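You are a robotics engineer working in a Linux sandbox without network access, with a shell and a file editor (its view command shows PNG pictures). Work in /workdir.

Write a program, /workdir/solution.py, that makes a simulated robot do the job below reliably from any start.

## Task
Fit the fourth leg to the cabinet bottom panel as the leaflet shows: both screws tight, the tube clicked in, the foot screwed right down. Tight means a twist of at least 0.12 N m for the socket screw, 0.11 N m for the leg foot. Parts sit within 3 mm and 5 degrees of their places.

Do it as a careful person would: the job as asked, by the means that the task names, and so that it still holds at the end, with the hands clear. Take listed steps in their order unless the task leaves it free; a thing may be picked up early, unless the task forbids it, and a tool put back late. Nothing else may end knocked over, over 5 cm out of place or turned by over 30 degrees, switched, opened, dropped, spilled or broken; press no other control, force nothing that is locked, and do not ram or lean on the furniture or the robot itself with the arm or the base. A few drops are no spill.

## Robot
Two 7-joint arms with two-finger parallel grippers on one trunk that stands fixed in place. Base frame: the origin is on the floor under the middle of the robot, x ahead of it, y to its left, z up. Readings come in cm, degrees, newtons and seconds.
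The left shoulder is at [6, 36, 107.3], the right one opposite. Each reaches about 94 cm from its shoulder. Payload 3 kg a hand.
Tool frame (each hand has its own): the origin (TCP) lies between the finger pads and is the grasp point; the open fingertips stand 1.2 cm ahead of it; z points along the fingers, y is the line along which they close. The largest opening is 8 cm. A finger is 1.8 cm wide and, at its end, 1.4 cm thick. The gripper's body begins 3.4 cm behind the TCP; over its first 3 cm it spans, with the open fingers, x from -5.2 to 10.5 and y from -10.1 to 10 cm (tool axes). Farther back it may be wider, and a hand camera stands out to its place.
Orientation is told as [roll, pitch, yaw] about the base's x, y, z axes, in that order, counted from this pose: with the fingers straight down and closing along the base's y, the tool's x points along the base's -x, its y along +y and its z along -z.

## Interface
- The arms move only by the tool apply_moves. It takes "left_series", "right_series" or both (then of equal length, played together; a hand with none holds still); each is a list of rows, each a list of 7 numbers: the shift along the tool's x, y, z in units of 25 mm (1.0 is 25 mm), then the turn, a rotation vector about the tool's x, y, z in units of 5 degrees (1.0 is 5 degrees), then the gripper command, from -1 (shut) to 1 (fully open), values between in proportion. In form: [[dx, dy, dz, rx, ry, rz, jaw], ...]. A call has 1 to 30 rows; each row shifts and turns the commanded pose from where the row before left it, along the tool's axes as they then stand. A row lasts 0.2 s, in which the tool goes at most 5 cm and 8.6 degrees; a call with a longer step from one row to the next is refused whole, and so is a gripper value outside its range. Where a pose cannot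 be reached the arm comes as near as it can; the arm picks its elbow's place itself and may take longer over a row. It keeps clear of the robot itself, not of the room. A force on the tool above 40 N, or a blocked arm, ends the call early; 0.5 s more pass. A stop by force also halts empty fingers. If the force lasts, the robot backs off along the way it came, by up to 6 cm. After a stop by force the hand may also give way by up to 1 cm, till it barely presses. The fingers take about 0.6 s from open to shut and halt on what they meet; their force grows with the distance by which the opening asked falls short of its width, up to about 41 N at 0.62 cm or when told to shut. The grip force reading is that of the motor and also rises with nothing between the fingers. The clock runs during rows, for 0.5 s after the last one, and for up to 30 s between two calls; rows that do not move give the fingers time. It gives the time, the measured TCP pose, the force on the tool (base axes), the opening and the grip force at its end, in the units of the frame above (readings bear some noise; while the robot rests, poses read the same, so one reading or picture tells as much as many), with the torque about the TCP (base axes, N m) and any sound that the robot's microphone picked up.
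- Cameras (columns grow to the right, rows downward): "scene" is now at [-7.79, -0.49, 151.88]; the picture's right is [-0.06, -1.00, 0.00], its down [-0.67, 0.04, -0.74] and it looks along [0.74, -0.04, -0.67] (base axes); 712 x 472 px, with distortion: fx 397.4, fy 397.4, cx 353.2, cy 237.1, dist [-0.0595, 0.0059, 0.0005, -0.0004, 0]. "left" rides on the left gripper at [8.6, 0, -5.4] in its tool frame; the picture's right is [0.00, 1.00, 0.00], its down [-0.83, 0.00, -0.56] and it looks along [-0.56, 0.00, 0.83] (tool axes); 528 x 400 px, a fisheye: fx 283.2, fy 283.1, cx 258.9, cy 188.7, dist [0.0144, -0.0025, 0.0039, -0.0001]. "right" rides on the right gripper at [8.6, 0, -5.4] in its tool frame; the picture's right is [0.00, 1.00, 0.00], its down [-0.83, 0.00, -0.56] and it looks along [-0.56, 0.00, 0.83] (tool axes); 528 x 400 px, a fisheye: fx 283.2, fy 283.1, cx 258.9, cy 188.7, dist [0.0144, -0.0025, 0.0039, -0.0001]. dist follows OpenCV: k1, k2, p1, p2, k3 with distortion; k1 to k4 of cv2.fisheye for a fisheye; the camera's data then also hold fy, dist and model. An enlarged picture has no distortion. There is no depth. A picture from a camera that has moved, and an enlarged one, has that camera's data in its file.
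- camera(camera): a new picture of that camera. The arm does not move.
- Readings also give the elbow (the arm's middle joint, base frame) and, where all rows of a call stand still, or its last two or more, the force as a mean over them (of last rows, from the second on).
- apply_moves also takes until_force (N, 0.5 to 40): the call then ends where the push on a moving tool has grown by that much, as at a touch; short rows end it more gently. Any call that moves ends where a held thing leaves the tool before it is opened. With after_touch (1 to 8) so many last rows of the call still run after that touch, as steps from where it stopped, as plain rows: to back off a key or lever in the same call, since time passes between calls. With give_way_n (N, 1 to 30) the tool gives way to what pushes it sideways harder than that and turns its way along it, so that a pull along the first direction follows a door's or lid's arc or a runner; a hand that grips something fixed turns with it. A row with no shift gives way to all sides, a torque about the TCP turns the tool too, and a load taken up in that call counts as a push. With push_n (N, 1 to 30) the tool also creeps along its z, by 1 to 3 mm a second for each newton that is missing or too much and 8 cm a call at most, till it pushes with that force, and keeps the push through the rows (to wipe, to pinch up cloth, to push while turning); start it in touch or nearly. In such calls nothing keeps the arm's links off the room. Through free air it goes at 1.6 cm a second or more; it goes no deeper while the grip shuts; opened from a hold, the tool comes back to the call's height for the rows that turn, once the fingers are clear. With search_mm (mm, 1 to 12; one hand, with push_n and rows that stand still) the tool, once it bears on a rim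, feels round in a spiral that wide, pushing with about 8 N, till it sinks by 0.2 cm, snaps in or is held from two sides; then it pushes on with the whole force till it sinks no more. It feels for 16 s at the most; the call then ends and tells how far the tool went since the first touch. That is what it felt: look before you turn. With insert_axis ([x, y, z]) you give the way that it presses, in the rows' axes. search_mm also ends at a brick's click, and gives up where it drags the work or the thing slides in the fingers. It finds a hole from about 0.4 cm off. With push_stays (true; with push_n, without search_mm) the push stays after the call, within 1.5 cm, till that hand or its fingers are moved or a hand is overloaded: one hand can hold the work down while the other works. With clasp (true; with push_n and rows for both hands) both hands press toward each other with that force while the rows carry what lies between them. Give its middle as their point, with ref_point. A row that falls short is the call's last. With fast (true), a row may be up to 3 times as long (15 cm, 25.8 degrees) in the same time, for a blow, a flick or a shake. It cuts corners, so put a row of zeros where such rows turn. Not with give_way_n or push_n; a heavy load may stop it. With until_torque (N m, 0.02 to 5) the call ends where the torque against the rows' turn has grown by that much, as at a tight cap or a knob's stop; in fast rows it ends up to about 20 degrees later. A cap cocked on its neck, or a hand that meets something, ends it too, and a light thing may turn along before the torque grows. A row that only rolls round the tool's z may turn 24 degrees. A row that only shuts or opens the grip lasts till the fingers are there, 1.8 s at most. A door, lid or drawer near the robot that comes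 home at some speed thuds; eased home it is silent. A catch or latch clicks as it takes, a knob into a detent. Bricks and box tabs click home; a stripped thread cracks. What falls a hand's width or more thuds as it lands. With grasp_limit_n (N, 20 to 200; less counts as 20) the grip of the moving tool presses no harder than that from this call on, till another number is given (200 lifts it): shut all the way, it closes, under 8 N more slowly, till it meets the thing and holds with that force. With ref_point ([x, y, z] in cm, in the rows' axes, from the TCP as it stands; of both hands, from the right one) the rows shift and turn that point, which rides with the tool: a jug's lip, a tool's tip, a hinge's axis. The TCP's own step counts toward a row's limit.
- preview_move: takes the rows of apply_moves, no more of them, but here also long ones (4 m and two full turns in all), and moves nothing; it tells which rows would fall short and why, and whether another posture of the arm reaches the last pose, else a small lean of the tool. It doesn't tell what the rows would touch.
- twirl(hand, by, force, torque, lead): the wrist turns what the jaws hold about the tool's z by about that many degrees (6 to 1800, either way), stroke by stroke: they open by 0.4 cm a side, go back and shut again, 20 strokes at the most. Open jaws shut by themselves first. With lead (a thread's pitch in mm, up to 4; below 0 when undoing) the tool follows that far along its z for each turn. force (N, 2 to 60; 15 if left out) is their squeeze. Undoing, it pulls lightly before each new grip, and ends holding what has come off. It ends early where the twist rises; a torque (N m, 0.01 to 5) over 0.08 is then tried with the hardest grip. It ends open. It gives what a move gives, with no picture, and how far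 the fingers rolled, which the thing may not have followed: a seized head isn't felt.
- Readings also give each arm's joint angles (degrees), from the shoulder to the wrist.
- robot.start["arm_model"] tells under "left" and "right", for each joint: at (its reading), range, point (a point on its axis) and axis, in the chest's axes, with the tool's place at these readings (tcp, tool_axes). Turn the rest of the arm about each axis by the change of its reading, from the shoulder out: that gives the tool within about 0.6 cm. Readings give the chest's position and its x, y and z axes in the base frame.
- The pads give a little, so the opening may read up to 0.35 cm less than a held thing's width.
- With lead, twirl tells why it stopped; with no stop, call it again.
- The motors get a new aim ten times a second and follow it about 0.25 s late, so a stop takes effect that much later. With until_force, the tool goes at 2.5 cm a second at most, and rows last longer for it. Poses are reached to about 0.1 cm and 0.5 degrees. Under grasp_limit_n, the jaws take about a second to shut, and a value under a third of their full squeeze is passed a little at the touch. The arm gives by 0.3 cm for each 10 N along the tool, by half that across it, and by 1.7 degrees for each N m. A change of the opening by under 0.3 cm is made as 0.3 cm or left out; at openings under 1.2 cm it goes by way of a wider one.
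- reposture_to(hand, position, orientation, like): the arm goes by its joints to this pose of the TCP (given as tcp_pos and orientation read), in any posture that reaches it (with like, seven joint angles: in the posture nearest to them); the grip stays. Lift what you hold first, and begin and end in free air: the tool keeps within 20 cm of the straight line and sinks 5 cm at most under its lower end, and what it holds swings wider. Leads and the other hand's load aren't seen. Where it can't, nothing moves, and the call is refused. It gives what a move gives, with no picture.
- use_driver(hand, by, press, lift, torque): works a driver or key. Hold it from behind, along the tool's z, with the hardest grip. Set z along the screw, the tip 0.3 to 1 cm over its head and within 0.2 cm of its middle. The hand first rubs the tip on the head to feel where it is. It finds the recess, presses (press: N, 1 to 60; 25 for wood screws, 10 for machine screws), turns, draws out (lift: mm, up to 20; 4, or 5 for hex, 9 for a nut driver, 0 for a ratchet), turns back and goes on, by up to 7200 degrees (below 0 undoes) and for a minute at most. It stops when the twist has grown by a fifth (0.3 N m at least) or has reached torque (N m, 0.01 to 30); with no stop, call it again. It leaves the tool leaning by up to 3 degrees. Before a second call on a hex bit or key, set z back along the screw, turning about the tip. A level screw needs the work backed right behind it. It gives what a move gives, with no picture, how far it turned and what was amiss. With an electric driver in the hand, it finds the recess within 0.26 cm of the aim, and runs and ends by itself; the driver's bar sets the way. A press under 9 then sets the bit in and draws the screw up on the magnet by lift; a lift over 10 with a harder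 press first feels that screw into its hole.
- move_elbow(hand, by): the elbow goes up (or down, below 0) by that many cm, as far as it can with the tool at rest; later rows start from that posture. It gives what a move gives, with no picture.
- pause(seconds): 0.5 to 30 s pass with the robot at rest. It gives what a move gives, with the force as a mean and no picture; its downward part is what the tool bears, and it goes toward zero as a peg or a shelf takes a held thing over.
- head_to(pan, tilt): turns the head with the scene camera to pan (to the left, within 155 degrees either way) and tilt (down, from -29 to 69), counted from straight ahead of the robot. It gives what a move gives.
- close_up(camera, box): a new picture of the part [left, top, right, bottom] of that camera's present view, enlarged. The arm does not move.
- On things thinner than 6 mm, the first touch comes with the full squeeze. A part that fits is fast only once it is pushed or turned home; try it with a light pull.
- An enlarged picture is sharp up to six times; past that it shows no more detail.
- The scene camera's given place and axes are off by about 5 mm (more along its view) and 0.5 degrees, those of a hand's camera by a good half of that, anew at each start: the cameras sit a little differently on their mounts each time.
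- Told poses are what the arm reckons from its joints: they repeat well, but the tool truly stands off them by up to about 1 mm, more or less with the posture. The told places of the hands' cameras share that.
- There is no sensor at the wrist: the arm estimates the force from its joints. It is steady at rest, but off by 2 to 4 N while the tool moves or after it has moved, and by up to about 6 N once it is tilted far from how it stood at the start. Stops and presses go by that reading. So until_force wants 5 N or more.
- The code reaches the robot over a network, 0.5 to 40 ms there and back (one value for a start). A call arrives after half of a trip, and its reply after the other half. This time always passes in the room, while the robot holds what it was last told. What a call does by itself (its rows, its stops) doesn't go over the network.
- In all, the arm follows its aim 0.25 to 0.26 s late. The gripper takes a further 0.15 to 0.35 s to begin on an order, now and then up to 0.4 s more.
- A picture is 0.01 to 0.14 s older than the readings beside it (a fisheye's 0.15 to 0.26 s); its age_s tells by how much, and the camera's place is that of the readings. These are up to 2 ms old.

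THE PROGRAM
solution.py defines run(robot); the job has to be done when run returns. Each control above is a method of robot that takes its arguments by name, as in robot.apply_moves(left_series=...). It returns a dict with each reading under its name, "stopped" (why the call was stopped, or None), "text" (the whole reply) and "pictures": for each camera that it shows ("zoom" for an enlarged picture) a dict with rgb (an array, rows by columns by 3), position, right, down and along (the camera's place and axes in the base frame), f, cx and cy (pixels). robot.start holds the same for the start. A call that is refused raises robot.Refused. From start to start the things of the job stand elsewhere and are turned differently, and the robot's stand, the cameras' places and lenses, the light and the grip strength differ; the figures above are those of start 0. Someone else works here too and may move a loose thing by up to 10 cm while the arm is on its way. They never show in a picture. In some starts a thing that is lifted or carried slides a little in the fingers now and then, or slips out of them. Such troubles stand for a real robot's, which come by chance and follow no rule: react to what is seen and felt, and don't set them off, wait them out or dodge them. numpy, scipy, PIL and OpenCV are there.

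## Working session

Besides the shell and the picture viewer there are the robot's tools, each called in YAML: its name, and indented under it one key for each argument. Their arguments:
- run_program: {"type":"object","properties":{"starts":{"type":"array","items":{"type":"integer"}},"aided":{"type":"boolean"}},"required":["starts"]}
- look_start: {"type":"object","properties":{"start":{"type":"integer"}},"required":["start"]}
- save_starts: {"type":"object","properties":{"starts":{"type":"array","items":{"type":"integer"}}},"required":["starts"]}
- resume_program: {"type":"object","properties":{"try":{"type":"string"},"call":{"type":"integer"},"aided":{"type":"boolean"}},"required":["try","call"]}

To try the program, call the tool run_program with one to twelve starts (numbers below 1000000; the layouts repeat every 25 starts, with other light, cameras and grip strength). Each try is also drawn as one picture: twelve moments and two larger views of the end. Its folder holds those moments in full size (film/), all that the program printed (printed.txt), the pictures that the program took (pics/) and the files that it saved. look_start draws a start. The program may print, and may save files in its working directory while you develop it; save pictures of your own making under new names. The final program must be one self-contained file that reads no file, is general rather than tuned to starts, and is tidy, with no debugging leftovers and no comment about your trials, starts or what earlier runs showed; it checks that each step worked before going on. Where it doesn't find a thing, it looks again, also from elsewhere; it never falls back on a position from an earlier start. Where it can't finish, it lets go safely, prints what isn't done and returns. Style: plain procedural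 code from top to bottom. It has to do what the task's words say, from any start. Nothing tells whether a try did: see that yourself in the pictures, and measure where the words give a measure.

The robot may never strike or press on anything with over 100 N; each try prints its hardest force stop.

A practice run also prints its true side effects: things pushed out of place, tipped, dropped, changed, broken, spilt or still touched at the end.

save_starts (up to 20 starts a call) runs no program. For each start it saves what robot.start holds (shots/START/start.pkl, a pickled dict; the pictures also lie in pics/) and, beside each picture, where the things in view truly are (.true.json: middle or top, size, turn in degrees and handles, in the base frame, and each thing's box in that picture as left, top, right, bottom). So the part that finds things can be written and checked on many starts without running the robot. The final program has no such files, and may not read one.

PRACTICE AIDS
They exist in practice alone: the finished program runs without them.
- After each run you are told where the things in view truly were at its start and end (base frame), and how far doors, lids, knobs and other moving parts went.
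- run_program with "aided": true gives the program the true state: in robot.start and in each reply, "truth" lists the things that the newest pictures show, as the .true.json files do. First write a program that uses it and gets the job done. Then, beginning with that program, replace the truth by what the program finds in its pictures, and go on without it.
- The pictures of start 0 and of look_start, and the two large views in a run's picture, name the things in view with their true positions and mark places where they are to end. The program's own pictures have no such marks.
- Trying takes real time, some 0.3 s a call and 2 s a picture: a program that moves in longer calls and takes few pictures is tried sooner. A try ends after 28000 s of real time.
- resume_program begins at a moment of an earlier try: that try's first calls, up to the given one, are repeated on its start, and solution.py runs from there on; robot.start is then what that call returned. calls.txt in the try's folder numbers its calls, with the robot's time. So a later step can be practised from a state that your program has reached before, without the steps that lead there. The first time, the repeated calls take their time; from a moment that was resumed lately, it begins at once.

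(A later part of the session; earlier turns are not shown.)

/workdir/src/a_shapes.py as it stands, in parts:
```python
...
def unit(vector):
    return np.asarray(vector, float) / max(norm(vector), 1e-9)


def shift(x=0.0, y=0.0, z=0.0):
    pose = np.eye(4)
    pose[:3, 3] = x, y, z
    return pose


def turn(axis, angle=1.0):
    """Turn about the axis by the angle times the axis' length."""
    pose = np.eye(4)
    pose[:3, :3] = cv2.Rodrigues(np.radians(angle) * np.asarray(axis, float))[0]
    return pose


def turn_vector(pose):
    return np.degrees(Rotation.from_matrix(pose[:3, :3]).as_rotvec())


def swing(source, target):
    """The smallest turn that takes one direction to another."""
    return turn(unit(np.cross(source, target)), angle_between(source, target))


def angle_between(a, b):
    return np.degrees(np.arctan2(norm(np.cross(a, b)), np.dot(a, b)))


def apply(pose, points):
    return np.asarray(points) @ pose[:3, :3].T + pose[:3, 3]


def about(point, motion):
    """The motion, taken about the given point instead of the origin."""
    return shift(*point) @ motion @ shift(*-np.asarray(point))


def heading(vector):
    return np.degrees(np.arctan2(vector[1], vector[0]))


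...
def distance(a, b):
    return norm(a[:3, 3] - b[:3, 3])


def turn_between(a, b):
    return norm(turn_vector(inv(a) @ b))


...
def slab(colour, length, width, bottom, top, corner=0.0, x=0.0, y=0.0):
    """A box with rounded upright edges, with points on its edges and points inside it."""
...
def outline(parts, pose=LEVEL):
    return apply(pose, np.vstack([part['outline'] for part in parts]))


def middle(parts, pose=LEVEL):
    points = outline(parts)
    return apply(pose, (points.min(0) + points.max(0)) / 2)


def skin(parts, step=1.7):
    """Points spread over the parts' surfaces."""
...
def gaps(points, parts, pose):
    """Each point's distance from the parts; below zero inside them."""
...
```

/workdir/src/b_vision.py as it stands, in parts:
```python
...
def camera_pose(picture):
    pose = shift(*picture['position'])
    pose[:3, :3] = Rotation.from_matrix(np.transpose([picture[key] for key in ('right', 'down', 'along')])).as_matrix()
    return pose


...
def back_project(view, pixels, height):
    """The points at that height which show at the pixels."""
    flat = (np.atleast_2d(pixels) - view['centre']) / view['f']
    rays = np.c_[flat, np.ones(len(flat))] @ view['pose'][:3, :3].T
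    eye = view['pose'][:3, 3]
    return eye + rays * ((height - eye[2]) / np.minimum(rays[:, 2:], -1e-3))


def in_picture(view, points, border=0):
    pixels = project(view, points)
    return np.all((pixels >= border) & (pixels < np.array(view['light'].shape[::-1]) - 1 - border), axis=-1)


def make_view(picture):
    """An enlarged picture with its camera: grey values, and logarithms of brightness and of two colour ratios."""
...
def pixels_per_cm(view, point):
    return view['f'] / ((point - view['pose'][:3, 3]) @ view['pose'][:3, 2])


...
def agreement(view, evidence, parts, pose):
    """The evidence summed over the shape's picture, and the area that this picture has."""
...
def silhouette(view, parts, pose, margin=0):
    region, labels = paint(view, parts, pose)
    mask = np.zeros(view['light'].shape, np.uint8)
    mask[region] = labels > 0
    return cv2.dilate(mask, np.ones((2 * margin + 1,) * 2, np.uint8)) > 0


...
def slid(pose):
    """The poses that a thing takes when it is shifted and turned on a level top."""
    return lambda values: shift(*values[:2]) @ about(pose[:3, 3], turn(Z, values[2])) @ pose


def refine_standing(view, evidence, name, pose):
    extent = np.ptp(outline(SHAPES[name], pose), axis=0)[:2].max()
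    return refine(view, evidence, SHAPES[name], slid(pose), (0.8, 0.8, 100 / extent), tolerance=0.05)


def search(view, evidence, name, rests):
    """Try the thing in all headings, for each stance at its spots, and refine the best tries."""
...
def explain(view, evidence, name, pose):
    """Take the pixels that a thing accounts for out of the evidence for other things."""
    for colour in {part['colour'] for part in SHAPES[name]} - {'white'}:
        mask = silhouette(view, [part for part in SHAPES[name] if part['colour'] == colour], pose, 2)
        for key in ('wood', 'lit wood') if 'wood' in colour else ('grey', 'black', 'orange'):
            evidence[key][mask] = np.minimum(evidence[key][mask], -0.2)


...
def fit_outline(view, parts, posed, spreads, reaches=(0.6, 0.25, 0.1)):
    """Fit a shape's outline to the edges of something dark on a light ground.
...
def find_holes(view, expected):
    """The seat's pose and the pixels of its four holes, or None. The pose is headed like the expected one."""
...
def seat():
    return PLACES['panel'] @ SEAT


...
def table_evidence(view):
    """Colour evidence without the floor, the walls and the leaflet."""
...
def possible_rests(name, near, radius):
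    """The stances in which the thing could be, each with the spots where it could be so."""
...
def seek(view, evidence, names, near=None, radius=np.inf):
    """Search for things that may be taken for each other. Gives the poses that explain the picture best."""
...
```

```bash
cd /workdir; cat > src/c_motion.py <<'E'
# ---------------------------------------------------------------- moving

class Trouble(Exception):
    """A step did not go as it should."""


DOWN = turn(Y, 180)                           # the tool with its fingers straight down
SIDE = {'left': 1, 'right': -1}
OTHER = {'left': 'right', 'right': 'left'}
SHOULDER = {hand: np.array([6, 36 * side, 107.3]) for hand, side in SIDE.items()}
REACH = 70.0                                  # from the shoulder to the wrist, with the elbow still bent
HAND_BODY = [slab('any', 4.2, 20.4, -7, -3.4), slab('any', 6.4, 20.4, -11, -7), rod('any', 8.8, -24, -11),
             slab('any', 2.3, 3.6, -8, -4.5, x=-4.15), slab('any', 7.6, 3.2, -8.2, -4.9, x=7.4)]
READINGS = {}                                 # the robot and its latest readings
OPENING = {'left': 8.0, 'right': 8.0}         # the openings last asked for


def command(name, **arguments):
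    robot = READINGS['robot']
    try:
        reply = getattr(robot, name)(**arguments)
    except robot.Refused as refusal:
        raise Trouble(f'{name} was refused: {refusal}')
    READINGS.update(reply)
    return reply


def tool(hand):
    pose = shift(*READINGS[f'{hand}_tcp_pos'])
    pose[:3, :3] = Rotation.from_euler('xyz', READINGS[f'{hand}_orientation'], degrees=True).as_matrix()
    return pose @ DOWN


def width(hand):
    return READINGS[f'{hand}_grip_width']


def pointing(position, yaw=0.0, lean=0.0, roll=0.0):
    """A tool pose. With a lean above zero the camera's side goes down; a roll lowers one finger."""
    return shift(*position) @ turn(Z, yaw) @ turn(X, roll) @ turn(Y, -lean) @ DOWN


def fingers(opening):
    return [slab('any', length, thick, bottom, top, y=side * (opening / 2 + out))
            for length, thick, bottom, top, out in ((1.8, 1.45, -0.7, 1.3, 0.72), (2.2, 2.4, -3.4, -0.7, 1.4))
            for side in (-1, 1)]


@functools.lru_cache(None)
def hand_skin(opening):
    return skin(fingers(opening) + HAND_BODY)


@functools.lru_cache(None)
def thing_skin(name):
    return skin(SHAPES[name], 1.2)


def room(points, ignore=()):
    """The least distance from the points to the things on the table."""
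    least = min(3.0, BACK_EDGE - points[:, 0].max())
    for name, pose in PLACES.items():
        if name not in ignore:
            corners = outline(SHAPES[name], pose)
            near = np.all((points > corners.min(0) - least) & (points < corners.max(0) + least), axis=1)
            if near.any():
                least = min(least, gaps(points[near], SHAPES[name], pose).min())
    return least


def clearance(hand, pose, opening, load=None, ignore=()):
    """The room that a hand and its load have at the pose. The table counts as a little farther off."""
    points = hand_skin(round(opening, 1))
    if load:
        points = np.vstack([points, apply(load[1], thing_skin(load[0]))])
    points = apply(pose, points)
    height = points[:, 2].min() - TABLE
    return min(room(points, ignore), 8 * height)


def stretch(hand, pose):
    """The distance from the shoulder to the wrist."""
    arm = apply(pose, [0, 0, -20.7]) - SHOULDER[hand]
    along = arm @ pose[:3, 2]
    return np.hypot(along, np.sqrt(arm @ arm - along ** 2) - 8.8)


def posture(hand, pose, wrist=-45.0):
    """The pose as position, twist and lean, and about the angle that the last joint has in it.

    Of the twists that give this pose, the one is taken that brings the last joint nearest to wrist.
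    """
    tilt = swing(-Z, pose[:3, 2])
    twist = heading(-(inv(tilt) @ pose)[:3, 0])
    azimuth = heading(apply(pose, [0, 0, -20.7]) - SHOULDER[hand])
    sideways = turn_vector(tilt) @ turn(Z, azimuth)[:3, 0]
    joint = SIDE[hand] * (twist - azimuth + 0.9 * sideways)
    turns = round((wrist - joint) / 360)
    lean = apply(turn(Z, -twist), turn_vector(tilt))
    return np.r_[pose[:3, 3], twist + 360 * turns * SIDE[hand], lean[:2]], joint + 360 * turns


def effort(hand, pose):
    """A cost for poses near the arm's limits, infinite for those beyond them."""
    length = stretch(hand, pose)
    if length > REACH or angle_between(pose[:3, 2], -Z) > 63:
        return np.inf
    off = abs(posture(hand, pose)[1] + 45)
    return np.inf if off > 146 else max(off - 115, 0) / 15 + max(length - REACH + 1.5, 0)


def strain(hand, poses, opening, load=None, ignore=()):
    """A cost for poses that are hard to reach or have little room, infinite for impossible ones."""
    cost = max(effort(hand, pose) for pose in poses)
    least = 3.0
    for pose in poses:
        if cost == np.inf or least < 0.25:
            break
        least = min(least, clearance(hand, pose, opening, load, ignore))
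    return np.inf if least < 0.25 else cost + 8 * max(1.6 - least, 0) ** 2


def best_first(options, penalty):
    """Go through (cost, option) pairs in the order of cost plus penalty, which is reckoned only as needed."""
    heap = [(cost, number, False, option) for number, (cost, option) in enumerate(options) if cost < np.inf]
    heapq.heapify(heap)
    while heap:
        cost, number, rated, option = heapq.heappop(heap)
        if rated:
            yield cost, option
        elif (extra := penalty(option)) < np.inf:
            heapq.heappush(heap, (cost + extra, number, True, option))


def detour(hand, pose):
    """A small cost for the way from the hand's present pose."""
    here = posture(hand, tool(hand), READINGS[f'{hand}_joint angles'][6])[0]
    way = posture(hand, pose)[0] - here
    return min(norm(way[:3]), 10) / 10 + norm(way[3:]) / 90


def rows_along(hand, poses):
    steps = [inv(start) @ end for start, end in zip([tool(hand)] + poses, poses)]
    return [[*map(float, step[:3, 3] / 2.5), *map(float, turn_vector(step) / 5), OPENING[hand] / 4 - 1]
            for step in steps]


def follow(hand, rows, **options):
    """Play the rows. Gives the last reply; a stop that was not asked for is trouble."""
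    for first in range(0, len(rows), 30):
        reply = command('apply_moves', **{f'{hand}_series': rows[first:first + 30]}, **options)
        stop = reply['stopped'] or ''
        if 'left the tool' in stop and hand in HELD:
            raise Trouble(f'the {HELD.pop(hand)[0]} slipped out of the {hand} hand')
        if stop and not options:
            raise Trouble(stop)
        if stop:
            break
    return reply


def move(hand, goal, step=3.0, **options):
    """Go straight to the goal. Gives True if the move was ended by a touch."""
    start = tool(hand)
    way, rotation = goal[:3, 3] - start[:3, 3], turn_vector(goal @ inv(start))
    count = int(max(norm(way) / step, norm(rotation) / 8)) + 1
    poses = [shift(*way * share) @ about(start[:3, 3], turn(rotation, share)) @ start
             for share in np.linspace(0, 1, count + 1)[1:]]
    return bool(follow(hand, rows_along(hand, poses), **options)['stopped'])


def settle(hand, goal):
    """Go to the goal, and correct what the arm's readings show to be left."""
    for _ in range(4):
        move(hand, goal)
        if distance(tool(hand), goal) < 0.03 and turn_between(tool(hand), goal) < 0.25:
            return
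    if distance(tool(hand), goal) > 0.15:
        raise Trouble(f'the {hand} hand does not reach its aim')


def set_opening(hand, opening):
    OPENING[hand] = opening
    follow(hand, rows_along(hand, [tool(hand)]))


def route(hand, goal, lift):
    """Poses on a way to the goal that rises by lift over the higher end and stays within reach."""
    start = posture(hand, tool(hand), READINGS[f'{hand}_joint angles'][6])[0]
    end = posture(hand, goal)[0]
    corners = [start, end]
    if lift is not None:
        top = max(start[2], end[2]) + lift
        corners[1:1] = [np.r_[corner[:2], top, corner[3:]] for corner in (start, end)]
    limit = max(REACH + 0.7, stretch(hand, tool(hand)))
    poses = []
    for first, last in zip(corners, corners[1:]):
        way = last - first
        count = int(np.ceil(max(norm(way[:3]) / 4.2, norm(way[3:]) / 8)))
        for values in np.linspace(first, last, count + 1)[1:]:
            pose = shift(*values[:3]) @ turn(Z, values[3]) @ turn([*values[4:], 0]) @ DOWN
            inward = unit((SHOULDER[hand] - values[:3]) * [1, 1, 0])
            poses.append(shift(*inward * 1.1 * max(stretch(hand, pose) - limit, 0)) @ pose)
    return poses or [goal]


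def within_reach(hand, poses):
    every = len(poses) // 28 + 1
    chosen = poses[every - 1:-2:every] + poses[-2:]
    reply = command('preview_move', **{f'{hand}_series': rows_along(hand, chosen)})
    return f'{hand} hand would fall short' not in reply


def travel(hand, goal, then=()):
    """Go to the goal over or past everything, if the arm can go on from there to the further poses.

    Gives False, without having moved, if there is no such way.
    """
    opening, load = max(OPENING[hand], width(hand)), HELD.get(hand)
    ends = [(pose, clearance(hand, pose, opening, load)) for pose in (tool(hand), goal)]

    def clear(pose):
        needed = min(2.0, *(least - 0.3 + 0.15 * distance(pose, end) for end, least in ends))
        return clearance(hand, pose, opening, load) > needed

    previews = 0
    for lift in (None, 0, 3, 6, 10, 14, 19, 25):
        poses = route(hand, goal, lift)
        if previews < 2 and all(map(clear, poses)):
            previews += 1
            if within_reach(hand, poses + list(then)):
                follow(hand, rows_along(hand, poses))
                if distance(tool(hand), goal) > 1 or turn_between(tool(hand), goal) > 3:
                    move(hand, goal)
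                return True
    return False


def go(hand, goal):
    if not travel(hand, goal):
        raise Trouble(f'the {hand} hand finds no way')


def park(hand):
    """Take the hand to the side, out of the other arm's way and out of the head camera's view."""
    spot = np.array([40, 55 * SIDE[hand], 104])
    if norm(tool(hand)[:3, 3] - spot) > 3:
        yaw = posture(hand, tool(hand), READINGS[f'{hand}_joint angles'][6])[0][3]
        go(hand, pointing(spot, np.clip(yaw * SIDE[hand], -120, 60) * SIDE[hand]))


E
cat > src/d_looking.py <<'E'
# ---------------------------------------------------------------- looking

LENSES = {}                                   # a full picture of each camera
MOUNTS = {}                                   # the told pose of each hand camera in its tool frame
FAULTS = {'scene': LEVEL, 'left': LEVEL, 'right': LEVEL}  # each camera's true pose, seen from its told one
CORNERS = np.array(list(itertools.product((-1, 1), repeat=3)))


def look(camera, points):
    """An enlarged picture that shows the points, with the hand's own fingers and load marked as hidden."""
    lens = LENSES[camera]
    if camera == 'scene':
        local = apply(inv(camera_pose(lens) @ FAULTS[camera]), points)
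        flat = local[:, :2] / local[:, 2:]
    else:
        command('pause', seconds=0.5)
        local = apply(inv(tool(camera) @ MOUNTS[camera]), points)
        side = norm(local[:, :2], axis=1, keepdims=True) + 1e-6
        flat = local[:, :2] / side * np.arctan2(side, local[:, 2:])
    pixels = flat * lens['f'] + [lens['cx'], lens['cy']]
    size = np.array(lens['rgb'].shape[1::-1])
    low = np.clip(pixels.min(0), 0, size - 60)
    high = np.clip(pixels.max(0), low + 60, size)
    view = make_view(command('close_up', camera=camera, box=[int(edge) for edge in (*low, *high)])['pictures']['zoom'])
    if camera != 'scene':
        view['tool'] = view['pose'] @ inv(MOUNTS[camera])
    view['pose'] = view['pose'] @ FAULTS[camera]
    if camera != 'scene':
        margin = int(0.25 * pixels_per_cm(view, view['tool'][:3, 3]))
        view['fingers'] = view['hidden'] = silhouette(view, fingers(width(camera)), view['tool'], margin)
        if camera in HELD:
            name, in_hand = HELD[camera]
            view['hidden'] = view['fingers'] | silhouette(view, SHAPES[name], view['tool'] @ in_hand, 2 * margin)
    return view


def loose(names):
    """Those of the things that should be lying somewhere on the table."""
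    return [name for name in names if name not in DONE and all(name != load[0] for load in HELD.values())]


def survey():
    """Find everything with the head camera. What still is where it was known to be keeps its pose."""
    for hand in SIDE:
        park(hand)
    left, right = EDGES.get('left', 66), EDGES.get('right', -60)
    corners = [(53, min(left, 75), TABLE), (53, max(right, -65), TABLE), (95, 0, TABLE + 24)]
    view = look('scene', np.array(corners))
    evidence = table_evidence(view)
    for names in SEARCH_ORDER:
        lost = []
        for name in loose(names):
            if name in PLACES:
                pose, share = refine_standing(view, evidence, name, PLACES[name])
                if share > 0.45 and np.abs(outline(SHAPES[name], pose) - outline(SHAPES[name], PLACES[name])).max() < 2:
                    explain(view, evidence, name, pose)
                    continue
                del PLACES[name]
            lost.append(name)
        for name, pose in seek(view, evidence, lost).items():
            PLACES[name] = pose
            explain(view, evidence, name, pose)


def notice(view):
    """Correct the poses of the things that a hand camera's picture shows. Gives the names of those seen."""
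    evidence = table_evidence(view)
    seen = []
    for name in loose(sum(SEARCH_ORDER, [])):
        if name not in PLACES:
            continue
        known = PLACES[name]
        points = apply(known, np.vstack([part['inner'] for part in SHAPES[name] if part['colour'] != 'any']))
        shown = in_picture(view, points).mean()
        if shown > 0.45 and name not in ('panel', 'driver'):
            fits = [refine_standing(view, evidence, name, known)]
            if len(STANCES[name]) > 1 and shown > 0.9:
                other = search(view, evidence, name, possible_rests(name, middle(SHAPES[name], known), 6))
                if other[1] > 0.5:
                    fits.append(other)
            scores = [agreement(view, evidence, SHAPES[name], pose)[0] for pose, _ in fits]
            pose, share = fits[-1] if scores[-1] > 1.03 * scores[0] else fits[0]
            if share > 0.6:
                PLACES[name] = pose
                seen.append(name)
        if shown > 0 and (name in seen or shown <= 0.45 or name in ('panel', 'driver')):
            explain(view, evidence, name, PLACES[name])
    return seen, evidence


def sight(hand, name):
    """Look at the thing from where the hand is. It is trouble if it is gone or has been moved."""
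    before = middle(SHAPES[name], PLACES[name])
    view = look(hand, before + CORNERS * [8, 8, 1])
    seen, evidence = notice(view)
    if name not in seen:
        del PLACES[name]
        raise Trouble(f'the {name} is not where it was')
    if norm(middle(SHAPES[name], PLACES[name]) - before) > 4.5:
        raise Trouble(f'the {name} has been moved')
    return view, evidence


def view_poses(point, spot, yaws=range(0, 360, 15), leans=(0, -15, 15, -30, 30)):
    """Tool poses, with costs, that have the point at the given spot of the tool frame."""
    return [(abs(lean) / 8, pointing(point, yaw, lean) @ shift(*-np.array(spot, float))) for yaw in yaws for lean in leans]


def go_to_any(hand, options, ignore=()):
    """Go to the best of the poses. Gives that pose."""
    opening, load = max(OPENING[hand], width(hand)), HELD.get(hand)
    options = [(cost + detour(hand, pose), pose) for cost, pose in options]
    ranked = best_first(options, lambda pose: strain(hand, [pose], opening, load, ignore))
    for _, pose in itertools.islice(ranked, 8):
        if travel(hand, pose):
            return pose
    raise Trouble(f'the {hand} hand finds no place to go to')


def ensure_known(name):
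    """Find a thing whose place is not known: with the head camera, then from above with the hands' cameras."""
    if name not in PLACES:
        survey()
    for hand, y in (('right', -8), ('right', -32), ('left', 14), ('left', 42)):
        if name not in PLACES and hand not in HELD:
            park(OTHER[hand])
            spot = np.array([78, y, TABLE])
            go_to_any(hand, view_poses(spot, (-6, 0, 28), yaws=(0,), leans=(0, 15)))
            view = look(hand, spot + CORNERS * [22, 20, 0])
            PLACES.update(seek(view, notice(view)[1], [name]))
    if name not in PLACES:
        raise Trouble(f'the {name} is not to be found')


def sight_holes():
    """Measure the seat's holes from where the left hand is. Gives the picture and the holes' pixels."""
    view = look('left', seat()[:3, 3] + CORNERS * [6.5, 6.5, 0])
    found = find_holes(view, seat())
    if not found:
        del PLACES['panel']
        raise Trouble('the holes for the socket are not where they were')
    PLACES['panel'] = found[0] @ inv(SEAT)
    return view, found[1]


def align_head_camera():
    """Measure the seat, and shift all that the head camera has found by the error that it made there."""
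    park('right')
    rough = seat()[:3, 3]
    go_to_any('left', view_poses(rough, (0, 0, 19)))
    sight_holes()
    error = shift(*seat()[:3, 3] - rough)
    PLACES.update({name: error @ pose for name, pose in PLACES.items() if name != 'panel'})
    EDGES.update(near=EDGES['near'] + error[0, 3], left=EDGES['left'] + error[1, 3], right=EDGES['right'] + error[1, 3])
    FAULTS['scene'] = inv(camera_pose(LENSES['scene'])) @ error @ camera_pose(LENSES['scene']) @ FAULTS['scene']


def calibrate_hand_camera():
    """Find how the left camera truly sits, from four views of the seat's holes."""
    park('right')
    point = seat()[:3, 3]

    def stations(yaw):
        return [pointing(point, yaw + half_turn) @ shift(*-np.array(spot))
                for half_turn, spot in ((0, (2, 4, 17)), (0, (0, 0, 5)), (-180, (0, 0, 5)), (-180, (2, 4, 17)))]

    options = [(0, stations(yaw)) for yaw in range(0, 360, 10)]
    options = [(detour('left', poses[0]), poses) for _, poses in options]
    _, poses = next(best_first(options, lambda poses: strain('left', poses, 8)), (0, []))
    shots = []
    for pose in poses:
        go('left', pose)
        shots.append(sight_holes())
    if not shots:
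        raise Trouble('the seat cannot be seen from all sides')

    def residuals(values):
        fault = shift(*values[:3]) @ turn(values[3:6])
        holes = apply(shift(*values[6:9]) @ seat() @ turn(Z, values[9]), PEG_HOLES + SCREW_HOLES)
        misses = [back_project(dict(view, pose=view['pose'] @ fault), pixels, holes[0, 2]) - holes for view, pixels in shots]
        return np.r_[np.ravel(misses) / 0.015, values[:3] / 0.3, values[3:6] / 0.4, values[8] / 0.04]

    fit = least_squares(residuals, np.zeros(10))
    if np.abs(fit.fun[:-7]).max() * 0.015 > 0.15:
        raise Trouble('the panel moved while it was measured')
    FAULTS['left'] = FAULTS['left'] @ shift(*fit.x[:3]) @ turn(fit.x[3:6])
    PLACES['panel'] = shift(*fit.x[6:9]) @ seat() @ turn(Z, fit.x[9]) @ inv(SEAT)


def sight_seat(yaws=range(0, 360, 15)):
    """Look past the left hand's load at the seat, and measure the holes or the socket there."""
    load = HELD.get('left')
    depth = max(11, outline(SHAPES[load[0]], load[1])[:, 2].max() + (TUBE_TOP + 3 if 'tube' in DONE else 6)) if load else 11
    go_to_any('left', view_poses(seat()[:3, 3], (4, 0, depth), yaws, (0, 15)))
    if 'socket' not in DONE:
        return sight_holes()[0]
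    view = look('left', seat()[:3, 3] + CORNERS * [5.5, 5.5, 0])
    pose, share = fit_socket(view, seat())
    if share < 0.5:
        del PLACES['panel']
        raise Trouble('the socket is not where it was')
    PLACES['panel'] = pose @ inv(SEAT)
    return view


def fit_socket(view, expected):
    if 'tube' in DONE:
        view = dict(view, hidden=view['hidden'] | silhouette(view, leg()[2:3], expected, 12))
    return fit_outline(view, SHAPES['socket'], slid(expected), (0.5, 0.5, 5), (1.2, 0.5, 0.2, 0.1))


def measure_load():
    """Hold the left hand's load over the white panel, and see how it sits in the fingers."""
    name, in_hand = HELD['left']
    parts = SHAPES[name][:1] if name == 'driver' else SHAPES[name]
    points = outline(parts, in_hand)
    tip = np.array([0, 0, points[:, 2].max()])
    sight_line = tip - MOUNTS['left'][:3, 3]
    options = [(cost + height / 6 + norm(spot) / 8, pose)
               for spot in ((0, 0), (2, -4), (-2, -4), (3, 0), (-3, 0), (2, 4), (-2, 4)) for height in (2, 5, 9)
               for cost, pose in view_poses(apply(PLACES['panel'], (*spot, PANEL_TOP)),
                                            tip + sight_line * height / sight_line[2], range(0, 360, 30), (0, 15))]
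    here = go_to_any('left', options)
    shown = points[points[:, 2] > tip[2] - 4.5]
    view = look('left', (apply(here, shown)[:, None] + 0.9 * CORNERS).reshape(-1, 3))
    view['hidden'] = view['fingers'] | silhouette(view, SHAPES['panel'][2:], PLACES['panel'], 8)
    if name == 'driver':
        view['hidden'] |= silhouette(view, [rod('any', 4, 7, 11)], view['tool'] @ in_hand)

    def posed(values):
        return view['tool'] @ shift(*values[:3]) @ turn([*values[3:5], 0]) @ in_hand @ turn(Z, values[5])

    spreads = (0.06, 0.06, 0.1, 0.5, 2, 5)
    pose, share = fit_outline(view, parts, posed, spreads, (0.8, 0.4, 0.2, 0.1))
    if share < 0.35:
        raise Trouble(f'the {name} does not show in the fingers as it should')
    HELD['left'] = name, inv(view['tool']) @ pose


E
```

```text
(no output)
```

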